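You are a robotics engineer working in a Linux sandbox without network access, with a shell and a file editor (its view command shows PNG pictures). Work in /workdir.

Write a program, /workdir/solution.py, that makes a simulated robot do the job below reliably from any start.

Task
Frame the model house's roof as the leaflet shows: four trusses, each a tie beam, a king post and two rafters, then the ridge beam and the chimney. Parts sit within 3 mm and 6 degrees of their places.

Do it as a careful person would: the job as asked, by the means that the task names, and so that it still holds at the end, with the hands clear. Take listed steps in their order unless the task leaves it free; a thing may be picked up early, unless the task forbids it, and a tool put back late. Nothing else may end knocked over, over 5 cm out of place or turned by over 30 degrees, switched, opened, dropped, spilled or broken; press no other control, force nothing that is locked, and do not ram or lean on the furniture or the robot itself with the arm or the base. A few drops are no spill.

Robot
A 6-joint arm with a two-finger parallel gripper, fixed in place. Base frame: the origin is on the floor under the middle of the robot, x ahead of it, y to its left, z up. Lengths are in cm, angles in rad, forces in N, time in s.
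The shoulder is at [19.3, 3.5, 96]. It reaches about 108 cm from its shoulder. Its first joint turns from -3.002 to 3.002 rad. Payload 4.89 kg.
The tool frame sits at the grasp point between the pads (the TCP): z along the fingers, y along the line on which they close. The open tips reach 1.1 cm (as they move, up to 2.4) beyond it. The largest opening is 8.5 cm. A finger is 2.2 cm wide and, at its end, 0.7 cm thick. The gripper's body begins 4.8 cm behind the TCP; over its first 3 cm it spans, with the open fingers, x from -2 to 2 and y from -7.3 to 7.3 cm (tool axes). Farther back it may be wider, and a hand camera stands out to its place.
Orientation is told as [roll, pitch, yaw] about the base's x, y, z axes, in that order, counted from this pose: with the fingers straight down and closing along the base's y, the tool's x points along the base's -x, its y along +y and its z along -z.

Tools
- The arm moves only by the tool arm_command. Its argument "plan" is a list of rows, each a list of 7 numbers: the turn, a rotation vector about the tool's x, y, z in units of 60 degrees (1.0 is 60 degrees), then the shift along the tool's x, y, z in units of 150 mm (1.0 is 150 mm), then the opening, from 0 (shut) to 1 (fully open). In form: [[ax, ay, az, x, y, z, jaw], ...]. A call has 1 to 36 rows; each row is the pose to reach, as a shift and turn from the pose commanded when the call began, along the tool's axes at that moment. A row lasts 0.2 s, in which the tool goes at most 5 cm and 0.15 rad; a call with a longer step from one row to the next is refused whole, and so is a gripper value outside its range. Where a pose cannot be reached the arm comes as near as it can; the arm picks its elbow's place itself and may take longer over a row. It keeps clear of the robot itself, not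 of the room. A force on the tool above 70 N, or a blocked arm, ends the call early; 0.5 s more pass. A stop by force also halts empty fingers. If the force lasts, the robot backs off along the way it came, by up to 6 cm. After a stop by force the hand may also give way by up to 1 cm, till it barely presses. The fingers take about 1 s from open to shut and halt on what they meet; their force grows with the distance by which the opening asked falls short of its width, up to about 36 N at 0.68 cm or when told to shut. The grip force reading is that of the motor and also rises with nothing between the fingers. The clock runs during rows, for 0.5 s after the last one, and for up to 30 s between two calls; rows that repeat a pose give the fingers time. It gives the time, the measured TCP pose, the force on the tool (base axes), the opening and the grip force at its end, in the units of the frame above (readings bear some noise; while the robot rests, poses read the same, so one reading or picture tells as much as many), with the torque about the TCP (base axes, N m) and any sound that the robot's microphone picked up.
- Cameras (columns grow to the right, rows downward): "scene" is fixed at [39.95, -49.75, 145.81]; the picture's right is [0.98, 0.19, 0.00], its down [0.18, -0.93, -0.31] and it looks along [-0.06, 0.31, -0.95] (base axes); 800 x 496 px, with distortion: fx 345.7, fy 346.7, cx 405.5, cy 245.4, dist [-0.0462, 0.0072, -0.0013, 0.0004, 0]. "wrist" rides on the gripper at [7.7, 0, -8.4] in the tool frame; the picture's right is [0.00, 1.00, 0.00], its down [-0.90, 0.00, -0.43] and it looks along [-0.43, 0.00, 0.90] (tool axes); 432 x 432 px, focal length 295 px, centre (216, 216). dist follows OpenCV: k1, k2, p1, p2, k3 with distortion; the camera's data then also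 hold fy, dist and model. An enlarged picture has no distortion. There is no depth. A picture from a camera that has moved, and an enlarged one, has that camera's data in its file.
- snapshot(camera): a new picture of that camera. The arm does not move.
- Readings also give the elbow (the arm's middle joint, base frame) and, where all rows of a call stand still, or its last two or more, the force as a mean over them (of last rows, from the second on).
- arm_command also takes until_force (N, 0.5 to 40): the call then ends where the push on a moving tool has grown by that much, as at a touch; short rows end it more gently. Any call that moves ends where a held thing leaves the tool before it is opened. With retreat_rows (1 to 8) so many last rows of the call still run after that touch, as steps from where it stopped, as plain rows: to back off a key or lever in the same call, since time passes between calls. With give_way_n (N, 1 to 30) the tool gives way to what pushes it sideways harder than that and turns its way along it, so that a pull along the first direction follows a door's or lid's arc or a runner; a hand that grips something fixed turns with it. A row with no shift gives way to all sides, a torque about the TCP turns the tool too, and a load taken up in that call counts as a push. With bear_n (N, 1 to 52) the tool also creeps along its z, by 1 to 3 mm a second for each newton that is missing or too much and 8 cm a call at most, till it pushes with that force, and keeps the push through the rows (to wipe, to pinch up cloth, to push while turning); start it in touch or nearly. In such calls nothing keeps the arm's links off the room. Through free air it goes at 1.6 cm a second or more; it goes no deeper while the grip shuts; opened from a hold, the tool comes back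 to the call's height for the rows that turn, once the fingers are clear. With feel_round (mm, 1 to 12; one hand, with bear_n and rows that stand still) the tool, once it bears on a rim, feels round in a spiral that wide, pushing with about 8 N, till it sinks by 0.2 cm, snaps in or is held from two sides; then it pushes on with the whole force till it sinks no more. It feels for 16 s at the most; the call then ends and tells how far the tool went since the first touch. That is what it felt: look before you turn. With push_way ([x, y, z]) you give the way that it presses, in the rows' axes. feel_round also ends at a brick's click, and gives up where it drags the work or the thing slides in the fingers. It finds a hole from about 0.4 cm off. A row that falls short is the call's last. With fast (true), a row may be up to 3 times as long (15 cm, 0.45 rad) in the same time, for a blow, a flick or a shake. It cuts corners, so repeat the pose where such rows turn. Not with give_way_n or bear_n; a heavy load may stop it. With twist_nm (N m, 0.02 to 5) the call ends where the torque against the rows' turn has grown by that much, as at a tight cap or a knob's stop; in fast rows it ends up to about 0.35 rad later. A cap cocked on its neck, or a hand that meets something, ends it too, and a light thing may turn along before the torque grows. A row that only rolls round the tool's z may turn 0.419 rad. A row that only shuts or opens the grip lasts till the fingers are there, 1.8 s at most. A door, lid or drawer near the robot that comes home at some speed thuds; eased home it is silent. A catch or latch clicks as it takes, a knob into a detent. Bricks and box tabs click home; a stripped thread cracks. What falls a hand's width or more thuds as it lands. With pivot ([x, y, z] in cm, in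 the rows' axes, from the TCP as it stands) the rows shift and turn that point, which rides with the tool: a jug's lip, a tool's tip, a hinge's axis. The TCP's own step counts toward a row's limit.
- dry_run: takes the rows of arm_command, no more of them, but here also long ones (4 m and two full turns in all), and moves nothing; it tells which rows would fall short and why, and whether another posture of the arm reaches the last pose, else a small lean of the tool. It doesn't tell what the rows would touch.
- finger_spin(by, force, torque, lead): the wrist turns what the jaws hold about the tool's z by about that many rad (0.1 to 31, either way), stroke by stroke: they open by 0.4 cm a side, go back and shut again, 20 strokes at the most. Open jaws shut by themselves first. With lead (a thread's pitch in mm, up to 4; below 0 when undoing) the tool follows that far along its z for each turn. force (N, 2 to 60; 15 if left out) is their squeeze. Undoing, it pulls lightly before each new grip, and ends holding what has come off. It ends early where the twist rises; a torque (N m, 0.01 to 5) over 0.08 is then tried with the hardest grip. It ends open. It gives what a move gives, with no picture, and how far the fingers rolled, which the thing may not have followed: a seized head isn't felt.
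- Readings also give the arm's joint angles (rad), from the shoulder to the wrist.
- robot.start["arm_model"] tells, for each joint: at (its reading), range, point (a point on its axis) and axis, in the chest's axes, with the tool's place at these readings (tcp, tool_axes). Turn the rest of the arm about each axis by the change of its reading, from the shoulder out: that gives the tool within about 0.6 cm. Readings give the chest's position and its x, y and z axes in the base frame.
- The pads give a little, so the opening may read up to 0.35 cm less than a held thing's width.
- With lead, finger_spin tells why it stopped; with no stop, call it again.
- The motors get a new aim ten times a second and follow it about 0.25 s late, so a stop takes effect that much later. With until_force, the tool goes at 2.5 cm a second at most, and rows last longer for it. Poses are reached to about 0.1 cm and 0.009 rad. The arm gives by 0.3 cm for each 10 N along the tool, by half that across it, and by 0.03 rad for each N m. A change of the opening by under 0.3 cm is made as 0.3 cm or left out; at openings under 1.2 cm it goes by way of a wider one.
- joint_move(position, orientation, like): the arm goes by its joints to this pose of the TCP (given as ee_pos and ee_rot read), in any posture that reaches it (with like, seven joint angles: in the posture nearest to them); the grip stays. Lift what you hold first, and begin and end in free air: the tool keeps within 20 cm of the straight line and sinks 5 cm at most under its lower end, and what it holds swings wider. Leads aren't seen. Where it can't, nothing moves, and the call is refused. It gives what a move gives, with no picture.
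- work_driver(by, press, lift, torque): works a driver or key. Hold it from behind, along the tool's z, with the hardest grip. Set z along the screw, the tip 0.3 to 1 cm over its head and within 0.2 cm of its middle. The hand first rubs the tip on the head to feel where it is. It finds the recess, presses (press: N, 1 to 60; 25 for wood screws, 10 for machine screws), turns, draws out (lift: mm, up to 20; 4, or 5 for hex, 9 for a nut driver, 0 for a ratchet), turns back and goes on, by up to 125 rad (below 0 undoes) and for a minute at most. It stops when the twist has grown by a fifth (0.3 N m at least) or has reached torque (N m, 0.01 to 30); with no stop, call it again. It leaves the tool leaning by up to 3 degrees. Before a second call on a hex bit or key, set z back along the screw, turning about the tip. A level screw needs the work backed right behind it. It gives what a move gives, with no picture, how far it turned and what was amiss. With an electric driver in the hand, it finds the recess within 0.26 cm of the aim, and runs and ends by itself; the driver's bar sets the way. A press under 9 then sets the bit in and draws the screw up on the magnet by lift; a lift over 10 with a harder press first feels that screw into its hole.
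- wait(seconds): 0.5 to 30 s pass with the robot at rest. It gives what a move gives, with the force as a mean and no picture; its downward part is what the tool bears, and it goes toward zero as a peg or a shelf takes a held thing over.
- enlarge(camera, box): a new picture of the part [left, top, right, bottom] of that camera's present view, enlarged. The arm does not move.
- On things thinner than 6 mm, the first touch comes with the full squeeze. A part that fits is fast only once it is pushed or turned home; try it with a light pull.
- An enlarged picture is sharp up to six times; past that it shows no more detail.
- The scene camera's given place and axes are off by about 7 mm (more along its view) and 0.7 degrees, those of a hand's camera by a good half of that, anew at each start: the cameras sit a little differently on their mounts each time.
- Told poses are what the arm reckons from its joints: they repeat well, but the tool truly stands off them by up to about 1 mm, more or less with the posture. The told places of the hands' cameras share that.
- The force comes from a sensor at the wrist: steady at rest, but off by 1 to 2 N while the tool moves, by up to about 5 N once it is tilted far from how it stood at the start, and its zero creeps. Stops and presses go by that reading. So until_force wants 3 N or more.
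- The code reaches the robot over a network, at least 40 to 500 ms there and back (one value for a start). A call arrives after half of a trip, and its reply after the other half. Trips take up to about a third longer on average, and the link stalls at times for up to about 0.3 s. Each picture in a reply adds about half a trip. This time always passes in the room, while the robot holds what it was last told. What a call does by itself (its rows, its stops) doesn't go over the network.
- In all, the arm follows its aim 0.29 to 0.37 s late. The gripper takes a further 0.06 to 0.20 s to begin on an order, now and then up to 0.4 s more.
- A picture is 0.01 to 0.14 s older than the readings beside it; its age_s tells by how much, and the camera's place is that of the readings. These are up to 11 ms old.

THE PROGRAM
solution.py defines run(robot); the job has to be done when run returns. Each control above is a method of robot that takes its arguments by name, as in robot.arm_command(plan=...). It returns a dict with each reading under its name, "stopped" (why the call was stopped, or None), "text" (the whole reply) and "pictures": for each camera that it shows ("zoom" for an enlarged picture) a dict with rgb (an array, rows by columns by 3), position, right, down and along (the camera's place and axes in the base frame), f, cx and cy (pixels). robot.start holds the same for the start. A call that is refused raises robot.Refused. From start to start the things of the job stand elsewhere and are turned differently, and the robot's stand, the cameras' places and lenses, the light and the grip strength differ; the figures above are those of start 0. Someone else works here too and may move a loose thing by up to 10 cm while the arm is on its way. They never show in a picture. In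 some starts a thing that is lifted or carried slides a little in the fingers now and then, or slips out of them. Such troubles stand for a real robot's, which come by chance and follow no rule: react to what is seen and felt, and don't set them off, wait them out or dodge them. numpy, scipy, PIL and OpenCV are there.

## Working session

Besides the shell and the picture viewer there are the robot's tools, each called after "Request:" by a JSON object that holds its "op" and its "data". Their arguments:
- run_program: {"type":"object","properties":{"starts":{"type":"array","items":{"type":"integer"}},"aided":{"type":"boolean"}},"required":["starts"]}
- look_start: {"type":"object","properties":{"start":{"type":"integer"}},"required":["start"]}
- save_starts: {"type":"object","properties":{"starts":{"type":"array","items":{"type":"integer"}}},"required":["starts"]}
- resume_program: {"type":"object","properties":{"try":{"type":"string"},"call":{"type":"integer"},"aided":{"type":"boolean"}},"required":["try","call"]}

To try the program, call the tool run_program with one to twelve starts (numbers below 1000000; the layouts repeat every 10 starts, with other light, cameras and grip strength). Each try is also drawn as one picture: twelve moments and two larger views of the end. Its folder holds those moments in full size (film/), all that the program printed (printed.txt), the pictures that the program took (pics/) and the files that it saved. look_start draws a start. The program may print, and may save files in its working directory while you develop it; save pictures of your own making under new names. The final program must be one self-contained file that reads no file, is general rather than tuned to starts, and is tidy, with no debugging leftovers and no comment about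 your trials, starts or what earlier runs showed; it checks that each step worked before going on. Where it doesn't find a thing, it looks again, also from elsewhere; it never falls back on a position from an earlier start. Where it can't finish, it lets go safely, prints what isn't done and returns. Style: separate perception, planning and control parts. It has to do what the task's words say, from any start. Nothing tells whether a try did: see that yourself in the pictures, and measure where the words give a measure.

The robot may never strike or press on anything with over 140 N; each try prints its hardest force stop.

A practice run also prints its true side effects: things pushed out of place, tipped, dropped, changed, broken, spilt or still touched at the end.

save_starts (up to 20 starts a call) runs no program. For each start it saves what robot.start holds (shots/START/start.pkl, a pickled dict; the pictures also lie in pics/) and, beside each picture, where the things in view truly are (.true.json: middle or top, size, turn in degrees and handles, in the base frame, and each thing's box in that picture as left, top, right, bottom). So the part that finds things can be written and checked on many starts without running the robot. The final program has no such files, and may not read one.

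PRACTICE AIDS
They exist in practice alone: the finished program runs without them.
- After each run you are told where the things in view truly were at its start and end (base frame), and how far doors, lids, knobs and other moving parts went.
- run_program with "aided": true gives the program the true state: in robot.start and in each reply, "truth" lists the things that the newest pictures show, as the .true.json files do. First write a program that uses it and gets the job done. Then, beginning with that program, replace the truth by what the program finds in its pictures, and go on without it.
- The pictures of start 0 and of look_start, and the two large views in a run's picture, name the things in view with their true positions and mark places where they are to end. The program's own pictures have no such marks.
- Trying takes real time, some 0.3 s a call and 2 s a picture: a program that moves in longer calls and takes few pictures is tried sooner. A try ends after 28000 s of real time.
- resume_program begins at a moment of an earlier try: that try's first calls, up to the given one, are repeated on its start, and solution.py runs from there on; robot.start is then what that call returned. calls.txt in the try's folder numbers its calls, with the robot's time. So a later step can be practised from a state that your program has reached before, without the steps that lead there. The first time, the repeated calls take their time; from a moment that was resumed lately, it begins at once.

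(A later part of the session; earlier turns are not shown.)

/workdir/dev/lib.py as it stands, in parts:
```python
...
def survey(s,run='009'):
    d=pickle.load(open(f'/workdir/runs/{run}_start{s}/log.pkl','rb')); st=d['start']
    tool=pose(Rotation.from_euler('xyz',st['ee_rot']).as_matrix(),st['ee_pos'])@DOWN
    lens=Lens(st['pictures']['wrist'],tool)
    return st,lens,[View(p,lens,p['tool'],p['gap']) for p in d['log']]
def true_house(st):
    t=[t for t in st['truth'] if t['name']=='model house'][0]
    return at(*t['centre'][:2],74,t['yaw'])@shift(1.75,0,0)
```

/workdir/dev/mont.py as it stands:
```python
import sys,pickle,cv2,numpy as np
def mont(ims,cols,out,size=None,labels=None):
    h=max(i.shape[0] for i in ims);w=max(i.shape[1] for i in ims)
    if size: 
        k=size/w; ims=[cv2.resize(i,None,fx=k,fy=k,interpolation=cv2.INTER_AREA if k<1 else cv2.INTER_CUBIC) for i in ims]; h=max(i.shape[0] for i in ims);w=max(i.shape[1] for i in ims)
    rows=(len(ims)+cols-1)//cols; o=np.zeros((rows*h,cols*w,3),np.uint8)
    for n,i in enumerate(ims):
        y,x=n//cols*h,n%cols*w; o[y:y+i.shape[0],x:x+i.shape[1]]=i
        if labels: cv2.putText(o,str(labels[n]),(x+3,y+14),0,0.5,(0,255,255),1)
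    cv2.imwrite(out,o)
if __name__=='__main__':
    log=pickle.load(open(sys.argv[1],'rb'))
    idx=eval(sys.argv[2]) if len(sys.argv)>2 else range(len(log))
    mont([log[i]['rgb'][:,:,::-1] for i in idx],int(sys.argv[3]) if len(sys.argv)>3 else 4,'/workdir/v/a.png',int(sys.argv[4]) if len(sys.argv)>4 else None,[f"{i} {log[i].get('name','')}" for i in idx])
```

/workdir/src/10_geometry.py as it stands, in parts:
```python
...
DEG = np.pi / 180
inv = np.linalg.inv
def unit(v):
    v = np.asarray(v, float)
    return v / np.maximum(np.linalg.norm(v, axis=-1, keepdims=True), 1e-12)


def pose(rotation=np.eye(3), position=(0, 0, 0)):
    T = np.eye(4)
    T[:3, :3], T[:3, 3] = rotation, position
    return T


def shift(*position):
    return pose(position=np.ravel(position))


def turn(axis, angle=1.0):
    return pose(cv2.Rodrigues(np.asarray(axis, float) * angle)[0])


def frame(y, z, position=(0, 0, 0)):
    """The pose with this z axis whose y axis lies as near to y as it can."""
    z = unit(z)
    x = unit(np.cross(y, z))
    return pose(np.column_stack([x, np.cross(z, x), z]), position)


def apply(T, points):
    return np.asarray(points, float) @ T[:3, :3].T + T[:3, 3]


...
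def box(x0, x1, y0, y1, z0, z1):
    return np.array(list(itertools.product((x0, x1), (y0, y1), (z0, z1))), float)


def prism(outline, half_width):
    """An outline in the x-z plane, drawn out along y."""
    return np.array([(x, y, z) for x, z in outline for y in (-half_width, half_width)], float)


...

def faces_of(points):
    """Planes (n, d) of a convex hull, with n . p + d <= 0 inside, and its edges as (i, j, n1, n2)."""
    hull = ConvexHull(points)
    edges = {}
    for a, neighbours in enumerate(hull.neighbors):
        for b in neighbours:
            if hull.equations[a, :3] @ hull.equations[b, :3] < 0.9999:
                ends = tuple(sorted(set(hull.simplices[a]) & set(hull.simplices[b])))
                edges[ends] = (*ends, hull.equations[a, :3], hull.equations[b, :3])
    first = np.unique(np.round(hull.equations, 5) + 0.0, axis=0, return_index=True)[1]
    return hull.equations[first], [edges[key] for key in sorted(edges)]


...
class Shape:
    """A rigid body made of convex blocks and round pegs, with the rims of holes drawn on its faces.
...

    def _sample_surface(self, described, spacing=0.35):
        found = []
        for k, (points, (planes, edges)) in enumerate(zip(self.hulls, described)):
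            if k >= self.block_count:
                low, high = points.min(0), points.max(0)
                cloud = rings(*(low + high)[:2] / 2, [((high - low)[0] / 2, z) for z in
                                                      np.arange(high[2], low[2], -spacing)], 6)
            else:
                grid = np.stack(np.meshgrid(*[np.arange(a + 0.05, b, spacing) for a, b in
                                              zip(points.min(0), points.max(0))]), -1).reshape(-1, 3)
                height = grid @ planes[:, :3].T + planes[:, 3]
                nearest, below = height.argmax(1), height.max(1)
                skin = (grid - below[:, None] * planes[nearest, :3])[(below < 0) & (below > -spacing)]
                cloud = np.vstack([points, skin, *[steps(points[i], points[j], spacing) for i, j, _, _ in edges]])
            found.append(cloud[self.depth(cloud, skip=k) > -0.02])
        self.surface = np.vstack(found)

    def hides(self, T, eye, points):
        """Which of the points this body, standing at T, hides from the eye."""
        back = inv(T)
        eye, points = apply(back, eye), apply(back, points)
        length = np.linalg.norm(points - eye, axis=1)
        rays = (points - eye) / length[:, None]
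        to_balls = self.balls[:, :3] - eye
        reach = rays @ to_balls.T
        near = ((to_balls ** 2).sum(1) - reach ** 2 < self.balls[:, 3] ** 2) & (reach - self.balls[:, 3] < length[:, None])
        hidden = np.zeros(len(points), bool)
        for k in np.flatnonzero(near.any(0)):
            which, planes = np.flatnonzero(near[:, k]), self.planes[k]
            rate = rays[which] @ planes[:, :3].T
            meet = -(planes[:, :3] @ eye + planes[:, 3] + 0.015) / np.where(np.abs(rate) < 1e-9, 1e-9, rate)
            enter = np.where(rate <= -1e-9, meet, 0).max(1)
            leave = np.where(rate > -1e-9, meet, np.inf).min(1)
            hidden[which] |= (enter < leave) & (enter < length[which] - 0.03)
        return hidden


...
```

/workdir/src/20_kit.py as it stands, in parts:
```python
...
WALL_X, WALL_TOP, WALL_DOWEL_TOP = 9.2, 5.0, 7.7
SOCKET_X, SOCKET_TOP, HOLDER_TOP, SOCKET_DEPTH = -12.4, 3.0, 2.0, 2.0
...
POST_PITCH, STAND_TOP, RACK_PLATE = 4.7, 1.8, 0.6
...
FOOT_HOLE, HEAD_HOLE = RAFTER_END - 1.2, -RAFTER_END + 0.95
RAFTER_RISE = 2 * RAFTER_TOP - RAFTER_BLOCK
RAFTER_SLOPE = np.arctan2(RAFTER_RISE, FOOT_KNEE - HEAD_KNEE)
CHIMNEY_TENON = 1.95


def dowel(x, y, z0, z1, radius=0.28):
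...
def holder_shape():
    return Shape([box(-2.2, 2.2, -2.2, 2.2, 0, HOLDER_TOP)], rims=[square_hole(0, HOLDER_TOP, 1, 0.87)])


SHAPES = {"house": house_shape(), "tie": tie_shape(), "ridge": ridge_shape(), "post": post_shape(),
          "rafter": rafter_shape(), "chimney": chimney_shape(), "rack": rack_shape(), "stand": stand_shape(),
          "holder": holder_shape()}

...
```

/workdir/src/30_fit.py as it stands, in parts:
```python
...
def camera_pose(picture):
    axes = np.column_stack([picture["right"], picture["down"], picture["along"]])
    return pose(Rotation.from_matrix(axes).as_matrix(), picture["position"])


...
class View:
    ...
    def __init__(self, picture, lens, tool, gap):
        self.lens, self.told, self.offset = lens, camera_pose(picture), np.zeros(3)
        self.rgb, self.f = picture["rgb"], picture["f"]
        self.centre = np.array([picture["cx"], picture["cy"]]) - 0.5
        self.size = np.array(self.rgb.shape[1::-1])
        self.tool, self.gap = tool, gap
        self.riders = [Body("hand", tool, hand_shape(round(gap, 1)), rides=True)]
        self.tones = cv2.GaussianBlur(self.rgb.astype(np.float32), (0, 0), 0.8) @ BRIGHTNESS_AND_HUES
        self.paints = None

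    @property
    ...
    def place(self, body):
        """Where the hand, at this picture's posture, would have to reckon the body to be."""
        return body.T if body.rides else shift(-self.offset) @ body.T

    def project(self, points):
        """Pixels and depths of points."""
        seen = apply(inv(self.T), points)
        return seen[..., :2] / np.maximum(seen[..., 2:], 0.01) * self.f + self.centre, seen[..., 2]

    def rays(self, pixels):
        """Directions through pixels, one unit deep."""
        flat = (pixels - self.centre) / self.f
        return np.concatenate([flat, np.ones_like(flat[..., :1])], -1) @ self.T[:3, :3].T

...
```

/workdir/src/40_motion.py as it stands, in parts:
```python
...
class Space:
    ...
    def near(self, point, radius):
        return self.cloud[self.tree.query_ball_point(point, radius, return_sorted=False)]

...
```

View /workdir/v/a.png

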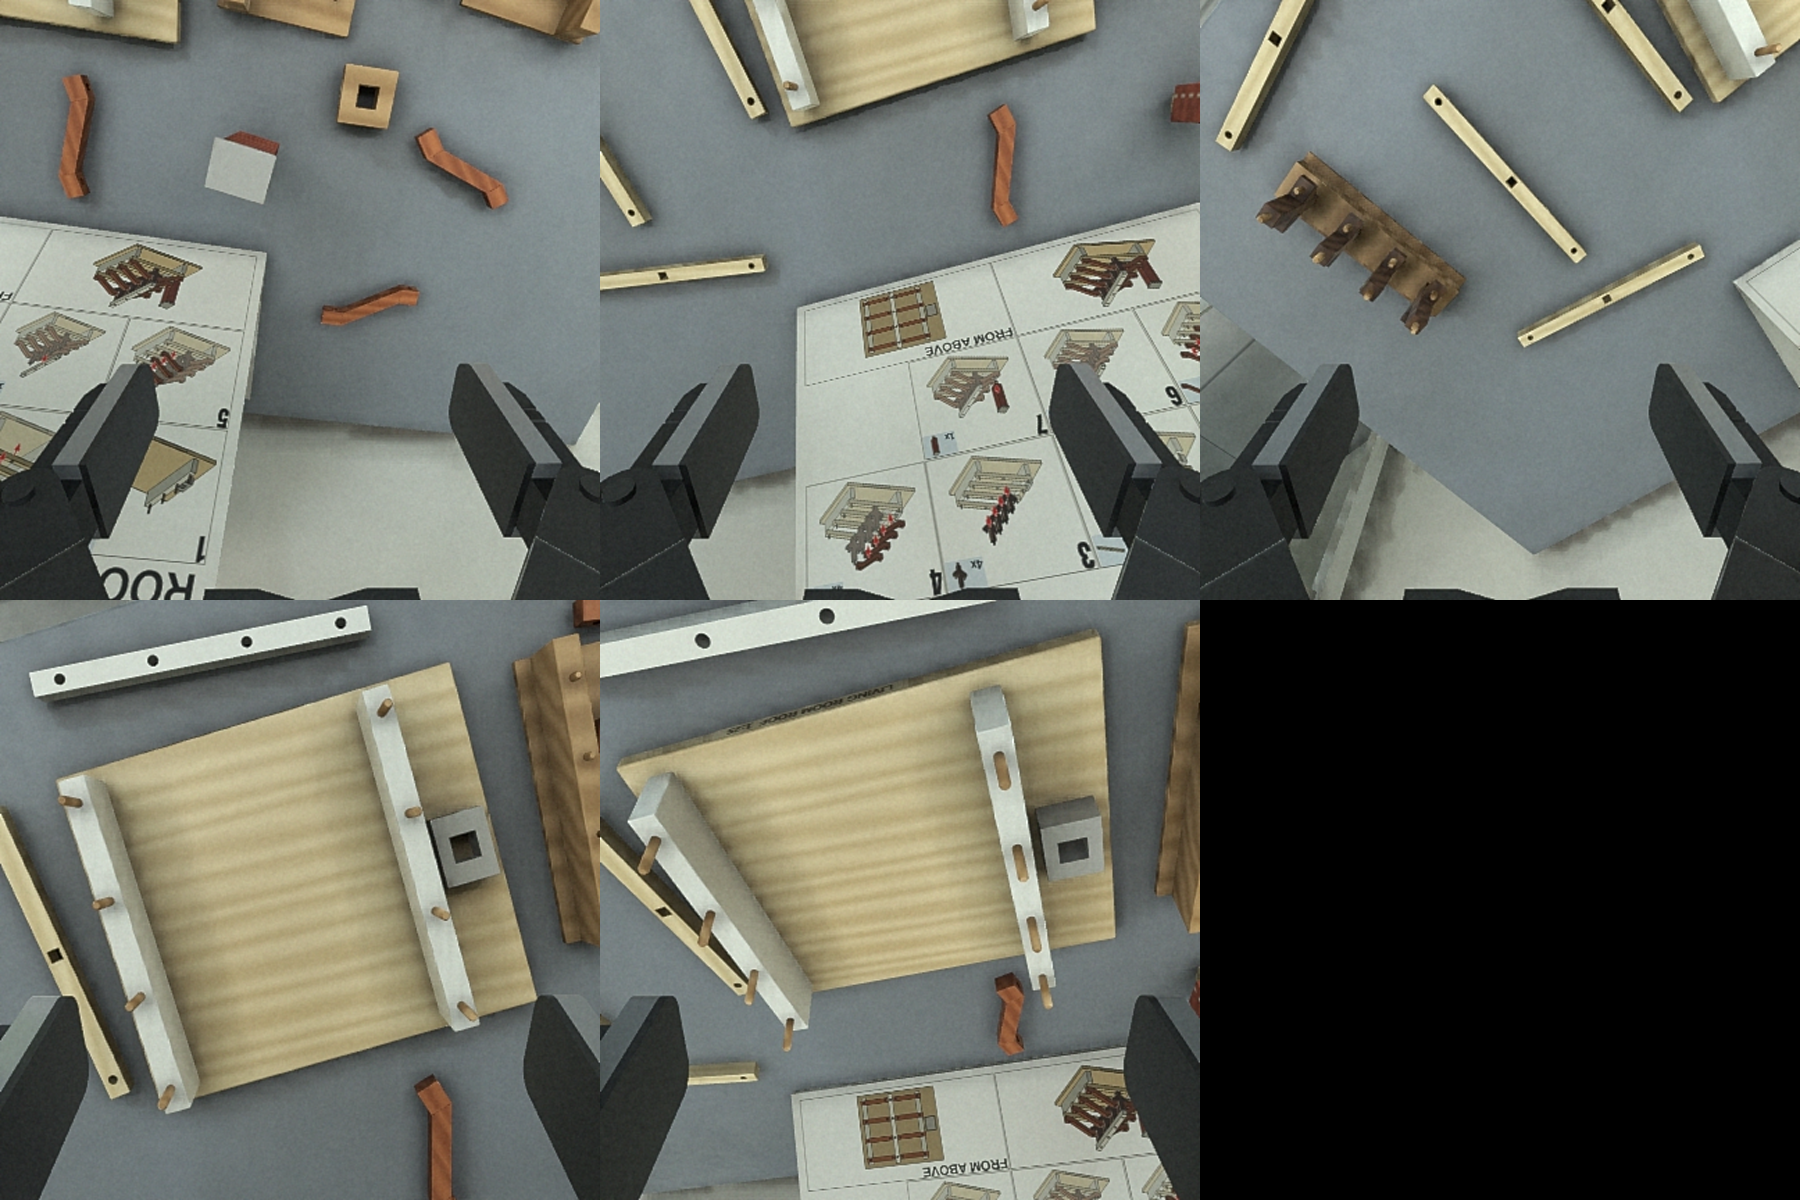

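View /workdir/v/b.png

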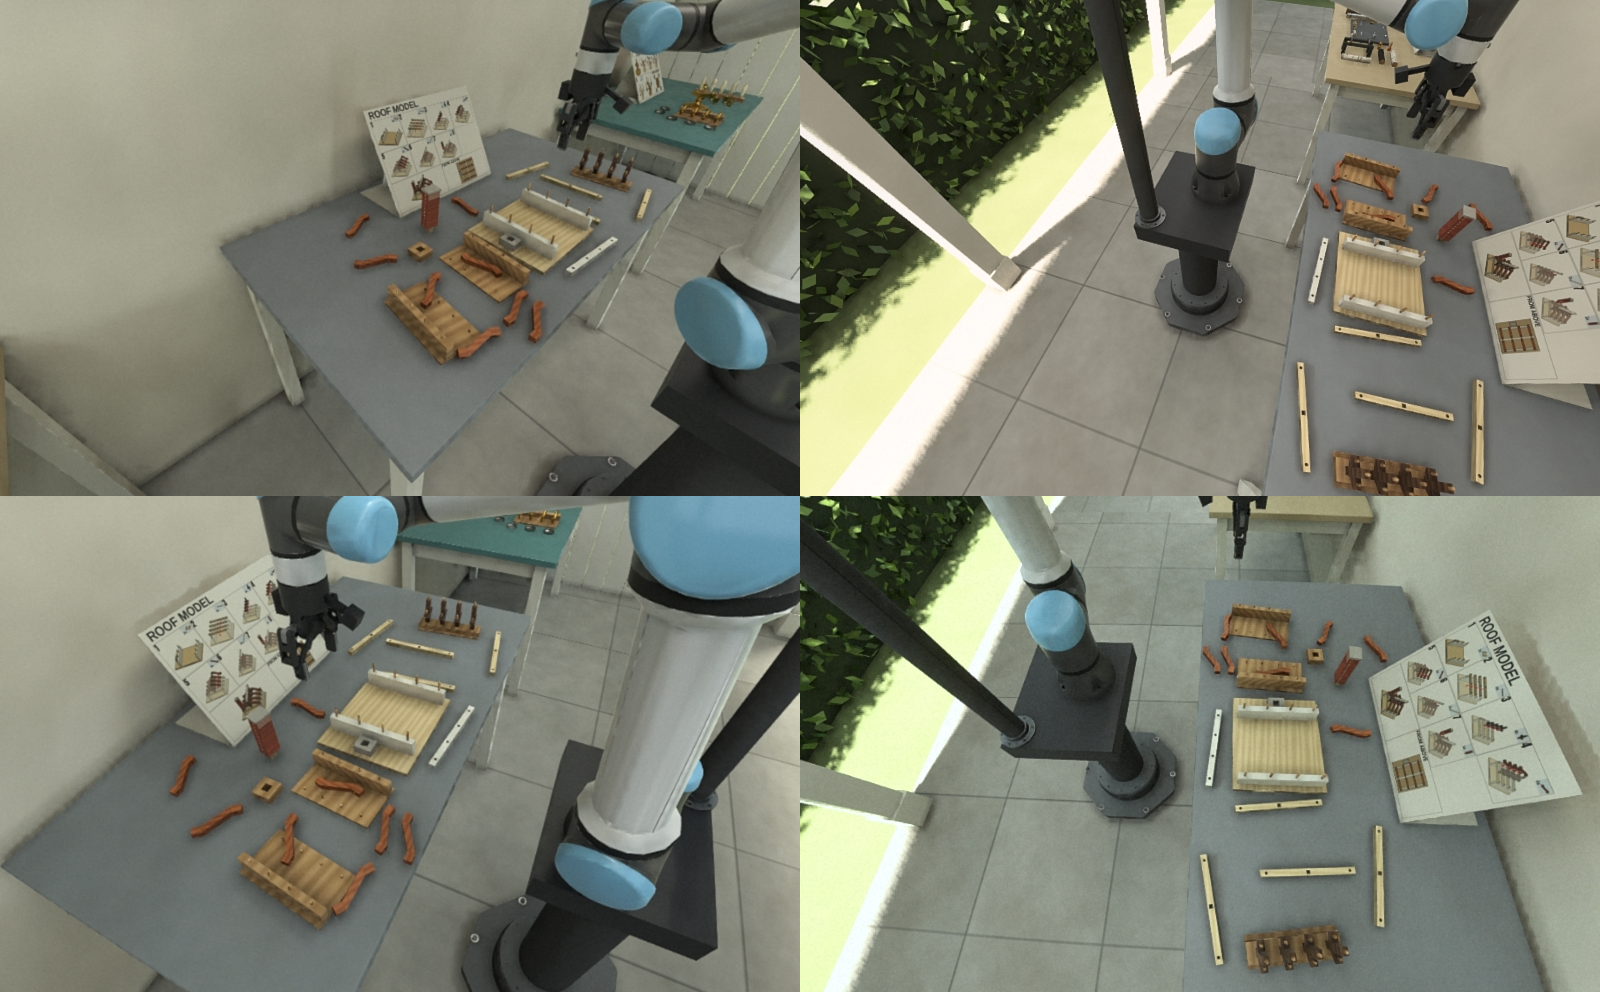

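```bash
cd /workdir && export OMP_NUM_THREADS=1 OPENBLAS_NUM_THREADS=1 && cat > dev/t.py <<'E'
exec(open('/workdir/dev/lib.py').read())
def ray(s,px):
    p=pickle.load(open(f'shots/{s}/start.pkl','rb'))['pictures']['scene']
    K=np.array([[p['f'],0,p['cx']],[0,p.get('fy',p['f']),p['cy']],[0,0,1]])
    n=cv2.undistortPoints(np.array([[px]],float),K,np.array(p.get('dist',[0]*5),float))[0,0]; C=camera_pose(p)
    return C[:3,3],unit(C[:3,:3]@np.r_[n,1])
P=[]
for a,b in (((570,187),(400,217)),((602,327),(492,177)),((690,115),(362,98)),((781,299),(468,86))):
    A=np.zeros((3,3));B=np.zeros(3)
    for o,d in (ray(38,a),ray(8,b)): M=np.eye(3)-np.outer(d,d); A+=M;B+=M@o
    P.append(np.linalg.solve(A,B)); print(P[-1])
print(np.linalg.norm(P[0]-P[1]),np.linalg.norm(P[2]-P[3]),np.linalg.norm(P[0]-P[2]),np.linalg.norm(P[1]-P[3]))
st,lens,V=survey(18); print(true_house(st))
for i,px in ((5,(266,253)),(6,(197,308)),(7,(533,281))):
    r=V[i].rays(np.array(px)*432/600); o=V[i].T[:3,3]; print(o+r*(74.3-o[2])/r[2])
E
python3 dev/t.py
```

```text
[87.547  7.165 73.521]
[ 86.871 -34.514  72.83 ]
[101.542   6.999 102.381]
[101.226 -34.861 100.074]
41.690400853752614 41.924950879593524 32.07435033969677 30.7963398857493
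[[  0.     1.     0.    57.3 ]
 [ -1.     0.     0.   -17.05]
 [  0.     0.     1.    74.  ]
 [  0.     0.     0.     1.  ]]
[86.103  6.785 74.3  ]
[ 85.534 -35.228  74.3  ]
[ 85.44  -35.082  74.3  ]
```

```bash
cd /workdir && export OMP_NUM_THREADS=1 OPENBLAS_NUM_THREADS=1 && python3 - <<'E'
s=open('/workdir/src/20_kit.py').read()
s=s.replace('''SHAPES = {''','''def leaflet_shape():
    """Origin in the middle of the lower edge; the sheet leans towards +x."""
    sheet = prism([(0, 0.3), (0.3, 0.15), (LEAFLET_DEPTH + 0.3, 27.85), (LEAFLET_DEPTH, 28)], 21)
    return Shape([sheet, box(0.4, LEAFLET_DEPTH, -21, 21, 0, 0.3)], spacing=0.8)


SHAPES = {''')
s=s.replace('''"holder": holder_shape()}''','''"holder": holder_shape(), "leaflet": leaflet_shape()}
COUNTS = {"house": 1, "leaflet": 1, "chimney": 1, "post": 4, "stand": 1, "rack": 2, "holder": 1, "tie": 4, "ridge": 1,
          "rafter": 8}
PARTS = ("tie", "post", "rafter", "ridge", "chimney")''')
s=s.replace("CHIMNEY_TENON = 1.95\n","CHIMNEY_TENON = 1.95\nLEAFLET_DEPTH = 14.6\n")
open('/workdir/src/20_kit.py','w').write(s)
s=open('/workdir/src/10_geometry.py').read()
s=s.replace("    def _sample_surface(self, described, spacing=0.35):\n        found = []\n","    def _sample_surface(self, described):\n        found, spacing = [], max(0.35, self.radius / 45)\n")
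s=s.replace('''    def hides(self, T, eye, points):''','''    def meet(self, k, eye, rays, inset=0.0):
        """How far along each ray from the eye, in the body's own frame, hull k begins; infinite where it is missed."""
        planes = self.planes[k]
        rate = rays @ planes[:, :3].T
        meet = -(planes[:, :3] @ eye + planes[:, 3] + inset) / np.where(np.abs(rate) < 1e-9, 1e-9, rate)
        enter = np.where(rate <= -1e-9, meet, 0).max(-1)
        return np.where(enter < np.where(rate > -1e-9, meet, np.inf).min(-1), enter, np.inf)

    def hides(self, T, eye, points):''')
i=s.index("            which, planes = np.flatnonzero(near[:, k])"); j=s.index("        return hidden")
s=s[:i]+'''            which = np.flatnonzero(near[:, k])
            hidden[which] |= self.meet(k, eye, rays[which], 0.015) < length[which] - 0.03
'''+s[j:]
s=s.replace('''def faces_of(points):''','''def scattered(points, count):
    """So many of the points, each as far as can be from those before it."""
    distance, chosen = np.linalg.norm(points - points.mean(0), axis=1), []
    for _ in range(count):
        chosen.append(points[distance.argmax()])
        to_last = np.linalg.norm(points - chosen[-1], axis=1)
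        distance = np.minimum(distance, to_last) if len(chosen) > 1 else to_last
    return np.array(chosen)


def faces_of(points):''')
open('/workdir/src/10_geometry.py','w').write(s)
E
cat > src/32_find.py <<'E'


# ======================================================================================================
# Perception: finding things by their colour
# ======================================================================================================

# Logarithms of red over green, green over blue and brightness, each against the table's; and their spreads.
PAINTS = {"grey": ((0.0, 0.0, -0.1), (0.04, 0.05, 0.22)), "white": ((0.04, 0.09, 0.6), (0.04, 0.06, 0.2)),
          "pale": ((0.13, 0.29, 0.5), (0.035, 0.07, 0.35)), "tan": ((0.26, 0.36, 0.1), (0.04, 0.07, 0.35)),
          "red": ((0.51, 0.41, -0.25), (0.06, 0.07, 0.35)), "brick": ((0.58, 0.22, -0.6), (0.08, 0.05, 0.35)),
          "dark": ((0.3, 0.25, -0.85), (0.08, 0.08, 0.25)), "black": ((0.0, 0.05, -0.9), (0.08, 0.08, 0.3))}
# For each kind: its own paint, the paints of what may be in front of it, and the fineness of the search in cm.
LOOKS = {"house": ("pale", (), 1.0), "leaflet": ("white", ("pale", "tan", "red", "brick", "dark"), 1.5),
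         "chimney": ("brick", ("white",), 0.5), "post": ("dark", ("tan",), 0.4), "stand": ("tan", ("dark",), 0.5),
         "rack": ("tan", ("red",), 0.7), "holder": ("tan", ("red",), 0.4), "tie": ("pale", (), 0.45),
         "ridge": ("white", (), 0.45), "rafter": ("red", (), 0.4)}
ALSO_PAINTED = {"house": ("white", "tan"), "leaflet": tuple(PAINTS), "chimney": ("red", "dark", "white"),
                "post": ("brick", "red", "tan"), "stand": ("dark", "pale"), "rack": ("pale", "dark"),
                "holder": ("pale", "dark"), "tie": ("white", "tan"), "ridge": (), "rafter": ("brick", "dark", "tan"),
                "hand": tuple(PAINTS)}
LONG_AXIS = {"tie": X, "ridge": X, "post": Z, "chimney": Z, "rafter": unit((FOOT_HOLE - HEAD_HOLE, 0, -RAFTER_RISE))}
LOOKALIKES = {"tie": turn(X, np.pi / 2), "ridge": turn(X, np.pi / 2), "rafter": turn(Y, np.pi)}


def log_colours(rgb):
    red, green, blue = np.moveaxis(np.log(np.asarray(rgb, np.float32) + 4), -1, 0)
    return np.stack([red - green, green - blue, green], -1)


def table_colour(views):
    """The table is the least yellow of the broad, evenly lit stretches below the hand."""
    colours = np.vstack([log_colours(cv2.blur(view.rgb, (5, 5))[:260:4, ::4]).reshape(-1, 3) for view in views])
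    colours = colours[np.abs(colours[:, 2] - np.median(colours[:, 2])) < 0.5]
    warmth = colours[:, 0] + colours[:, 1]
    return np.median(colours[warmth < np.percentile(warmth, 25)], axis=0)


def paint_shares(view):
    """For every second pixel, how likely each paint is."""
    if view.paints is None:
        colours = log_colours(cv2.GaussianBlur(view.rgb, (0, 0), 0.8)[::2, ::2]) - view.lens.table_colour
        bare = (np.abs(colours) < (0.04, 0.05, 0.4)).all(-1)
        colours[..., 2] -= np.median(colours[bare, 2]) if bare.mean() > 0.1 else 0
        likely = np.array([(1 + (((colours - mean) / spread) ** 2).sum(-1) / 8) ** -5.5 for mean, spread in PAINTS.values()])
        view.paints = dict(zip(PAINTS, (likely / (likely.sum(0) + 1e-4)).astype(np.float32)))
    return view.paints


def sketch(view, body):
    """The depth of a body at every second pixel of a view; infinite where it is not."""
    T = view.place(body)
    if body not in view.sketches or not np.array_equal(view.sketches[body][0], T):
        depths, back = np.full(view.size[::-1] // 2, np.inf, np.float32), inv(T)
        for k, corners in enumerate(body.shape.hulls):
            pixels, depth = view.project(apply(T, corners))
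            (u0, v0), (u1, v1) = np.clip([pixels.min(0) / 2, pixels.max(0) / 2 + 1], 0, view.size // 2).astype(int)
            if u1 > u0 and v1 > v0 and depth.max() > 1:
                rays = view.rays(2.0 * np.stack(np.meshgrid(np.arange(u0, u1), np.arange(v0, v1)), -1)) @ back[:3, :3].T
                window = depths[v0:v1, u0:u1]
                np.minimum(window, body.shape.meet(k, apply(back, view.T[:3, 3]), rays), out=window)
        view.sketches[body] = T.copy(), depths if np.isfinite(depths).any() else None
    return view.sketches[body][1]


def votes(view, kind, known):
    """Pixel by pixel: how much speaks for an unknown thing of a kind, and the depth at which known things begin."""
    paint, in_front, _ = LOOKS[kind]
    shares = paint_shares(view)
    nearest, explained = np.full_like(shares[paint], 999), np.zeros(shares[paint].shape, np.uint8)
    for body in (*known, *view.riders):
        depths = sketch(view, body) if body.kind in ALSO_PAINTED else None
        if depths is not None:
            nearest = np.minimum(nearest, depths)
            if paint in ALSO_PAINTED[body.kind] or paint == LOOKS[body.kind][0]:
                explained |= np.isfinite(depths)
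    against = 1 - shares[paint] - 0.8 * sum(shares[other] for other in in_front)
    return shares[paint] * (1 - cv2.dilate(explained, np.ones((3, 3)))) - 1.3 * against, cv2.erode(nearest, np.ones((3, 3)))


class Volume:
    """A grid of cells over the table that holds the views' mean vote for an unknown thing in each."""

    def __init__(self, views, kind, known, low, high):
        self.cell, self.low = LOOKS[kind][2], np.array(low, float)
        nx, ny, nz = np.ceil((high - self.low) / self.cell).astype(int) + 1
        total, count = np.zeros((2, nz, ny, nx), np.float32)
        for view in views:
            vote, nearest = votes(view, kind, known)
            blur = max(0.3, self.cell * view.f / np.linalg.norm(view.T[2, 3] - low[2]) / 5)
            layers = np.dstack([cv2.GaussianBlur(vote, (0, 0), blur), nearest])
            lens = np.array([[view.f / 2, 0, view.centre[0] / 2], [0, view.f / 2, view.centre[1] / 2], [0, 0, 1]])
            matrix = lens @ (inv(view.T) @ pose(self.cell * np.eye(3), self.low))[:3]
            slant = (matrix[2, 0] * np.arange(nx) + matrix[2, 1] * np.arange(ny)[:, None]).astype(np.float32)
            for level in range(nz):
                plane = np.column_stack([matrix[:, :2], matrix[:, 3] + level * matrix[:, 2]])
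                warped = cv2.warpPerspective(layers, plane, (int(nx), int(ny)), flags=cv2.INTER_NEAREST | cv2.WARP_INVERSE_MAP)
                depth = slant + np.float32(plane[2, 2])
                seen = (depth > 3) & (depth < warped[..., 1] + 1.5 * self.cell)
                total[level] += warped[..., 0] * seen
                count[level] += seen
        self.values = total / (count + 0.4)

    def best(self, cells, attitudes, probes, ring, count):
        """The best poses that put a body's middle in one of the cells, turned by one of the attitudes."""
        pad = int(np.linalg.norm(ring, axis=1).max() / self.cell) + 2
        values = np.pad(self.values, ((1, 1), (pad, pad), (pad, pad)))
        values[0] = -1
        strides = np.array([1, values.shape[2], values.shape[1] * values.shape[2]])
        weights = np.r_[np.full(len(probes), 1 / len(probes)), np.full(len(ring), -0.3 / len(ring))].astype(np.float32)
        offsets = np.round(np.vstack([probes, ring]) @ attitudes.transpose(0, 2, 1) / self.cell) @ strides
        offsets, starts = offsets.T.astype(np.int32), ((cells + (pad, pad, 1)) @ strides).astype(np.int32)
        score = sum(values.take(starts[:, None] + offsets[k], mode="clip") for k in range(4)).ravel() * weights[0]
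        pairs, done = np.arange(len(score)), 4
        for keep, upto in ((150000, 14), (15000, len(weights)), (count, len(weights))):
            if len(pairs) > keep:
                kept = np.argpartition(-score, keep)[:keep]
                pairs, score = pairs[kept], score[kept]
            where, how = np.divmod(pairs, len(attitudes))
            for k in range(done, upto):
                score += weights[k] * values.take(starts[where] + offsets[k, how], mode="clip")
            done = upto
        order = np.argsort(-score)
        return score[order], attitudes[how[order]], self.low + self.cell * cells[where[order]]


@functools.lru_cache(None)
def probes_of(kind):
    """Points, counted from its middle, where a thing shows its own paint; and points around it that do not."""
    shape, cell = SHAPES[kind], LOOKS[kind][2]
    low, high = shape.corners.min(0), shape.corners.max(0)
    cloud = np.random.default_rng(0).uniform(low - 2.5 * cell, high + 2.5 * cell, (60000, 3))
    depth = shape.depth(cloud)
    inside, around = depth < -min(0.2, cell / 2), (depth > 1.3 * cell) & (depth < 2 * cell)
    x, y, z = cloud.T
    if kind == "house":
        inside &= (z < 1) & ((np.abs(x) < WALL_X - 2.5) | (x < SOCKET_X) & (np.abs(y) > 4))
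        around = around & (z > 0) & (z < 1) | (depth < 0) & (z > WALL_TOP - 1)
    elif kind == "leaflet":
        inside, around = (depth < 0) & (z > 1) & (z < 18), (depth > 2) & (z > 0) & (z < 1) & (x < 0)
    elif kind == "chimney":
        inside &= (z > CHIMNEY_TENON) & (z < 9)
        around &= z < 9
    elif kind not in PARTS:
        inside &= (np.hypot(x, y) > 1.5) | (kind != "holder")
        around &= (z > 0) & (z < high[2])
    return scattered(cloud[inside], 48) - shape.centre, scattered(cloud[around], 48) - shape.centre


@functools.lru_cache(None)
def attitudes_of(kind, any_way):
    """The ways in which a thing may be turned: as it was laid out, or any way at all."""
    step = min(10 * DEG, 1.5 * LOOKS[kind][2] / SHAPES[kind].radius)
    yaws = np.array([turn(Z, yaw)[:3, :3] for yaw in np.arange(0, 2 * np.pi, step)])
    if not any_way:
        return yaws[:len(yaws) // (1 if kind in ("house", "rack", "leaflet") else 2) + 1]
    axis = LONG_AXIS[kind]
    level = inv(frame(Y, axis) @ turn(Y, -np.pi / 2))
    rolls = {"rafter": np.arange(0, 360, 22.5), "post": np.arange(0, 180, 22.5), "chimney": (0, 45, 90, 135)}.get(kind, (0,))
    pitches = np.arange(0, 50 * DEG, 1.3 * step)
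    pitches = np.r_[pitches, -pitches[1:], -np.pi / 2] if axis is Z else pitches
    return np.vstack([yaws @ (turn(Y, pitch) @ turn(X, roll * DEG) @ level)[:3, :3] for pitch in pitches for roll in rolls])


def guesses(views, kind, known, low, high, any_way):
    """Poses at which an unknown thing of a kind may stand, in groups of rivals, the likeliest group first."""
    shape, (probes, ring) = SHAPES[kind], probes_of(kind)
    volume = Volume(views, kind, known, low, high)
    levels = np.arange(len(volume.values))
    if not any_way and kind != "house":
        levels = np.round([(shape.centre[2] - shape.corners[:, 2].min() + RACK_PLATE * (kind == "post")) / volume.cell]).astype(int)
    size = 2 * int(min(shape.radius / 2, 1 if kind in LONG_AXIS else 9) / volume.cell) + 1
    height = 0 if any_way else int(np.round(np.median(probes[:, 2]) / volume.cell))
    levels = levels[(levels + height >= 0) & (levels + height < len(volume.values))]
    promise = np.array([cv2.blur(np.maximum(volume.values[level + height], 0), (size, size)) for level in levels])
    promise -= 0.01 * volume.cell * levels[:, None, None] * any_way
    attitudes = attitudes_of(kind, any_way)
    first = np.argsort(-promise, axis=None)[:min((promise > 0.08).sum(), 8000000 // len(attitudes))]
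    if not len(first):
        return
    z, y, x = np.unravel_index(first, promise.shape)
    scores, turns, middles = volume.best(np.column_stack([x, y, levels[z]]), attitudes, probes, ring, 4000)
    points = probes[:24] @ turns.transpose(0, 2, 1) + middles[:, None]
    left = scores > 0.2
    while left.any():
        leader = left.argmax()
        distance = np.linalg.norm(middles - middles[leader], axis=1)
        rivals, group = np.flatnonzero(left & (distance < 2.5) & (scores > 0.7 * scores[leader])), []
        while len(rivals) and len(group) < (6 if any_way else 3):
            group.append(pose(turns[rivals[0]], middles[rivals[0]]) @ shift(-shape.centre))
            taken = cKDTree(probes @ turns[rivals[0]].T + middles[rivals[0]])
            rivals = rivals[taken.query(points[rivals])[0].max(1) > 0.2 * shape.radius ** 0.5 + 2 * volume.cell]
        yield scores[leader], group
        left &= distance > 2.5
E
python3 - <<'E'
s=open('/workdir/src/30_fit.py').read()
s=s.replace("        self.paints = None\n","        self.paints, self.sketches = None, {}\n")
open('/workdir/src/30_fit.py','w').write(s)
E
cat > dev/t.py <<'E'
exec(open('/workdir/dev/lib.py').read())
COL=np.array([(90,90,90),(255,255,255),(0,255,255),(0,160,0),(0,0,255),(255,0,255),(255,100,0),(0,0,0)],float)
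ims=[]
for s,idx in ((1,(1,2,5,7)),(24,(1,2,5,7)),(13,(1,3,5,7)),(26,(1,3,5,7))):
    st,lens,V=survey(s); lens.table_colour=table_colour(V[:4]); print(s,lens.table_colour,table_colour(V[:1]),table_colour(V[9:]))
    for i in idx:
        P=np.stack(list(paint_shares(V[i]).values()),-1); ims.append((P@COL+(1-P.sum(-1,keepdims=True))*np.array([200,200,120])).astype(np.uint8))
mont(ims,4,'v/a.png',432)
E
python3 dev/t.py
```

```text
1 [0.043 0.063 4.836] [0.046 0.067 4.836] [0.047 0.067 4.828]
24 [-0.042  0.04   4.595] [-0.044  0.04   4.625] [-0.035  0.047  4.511]
13 [0.032 0.053 4.663] [0.028 0.051 4.787] [0.038 0.057 4.5  ]
26 [0.014 0.08  4.956] [0.013 0.082 4.963] [0.017 0.086 4.92 ]
```

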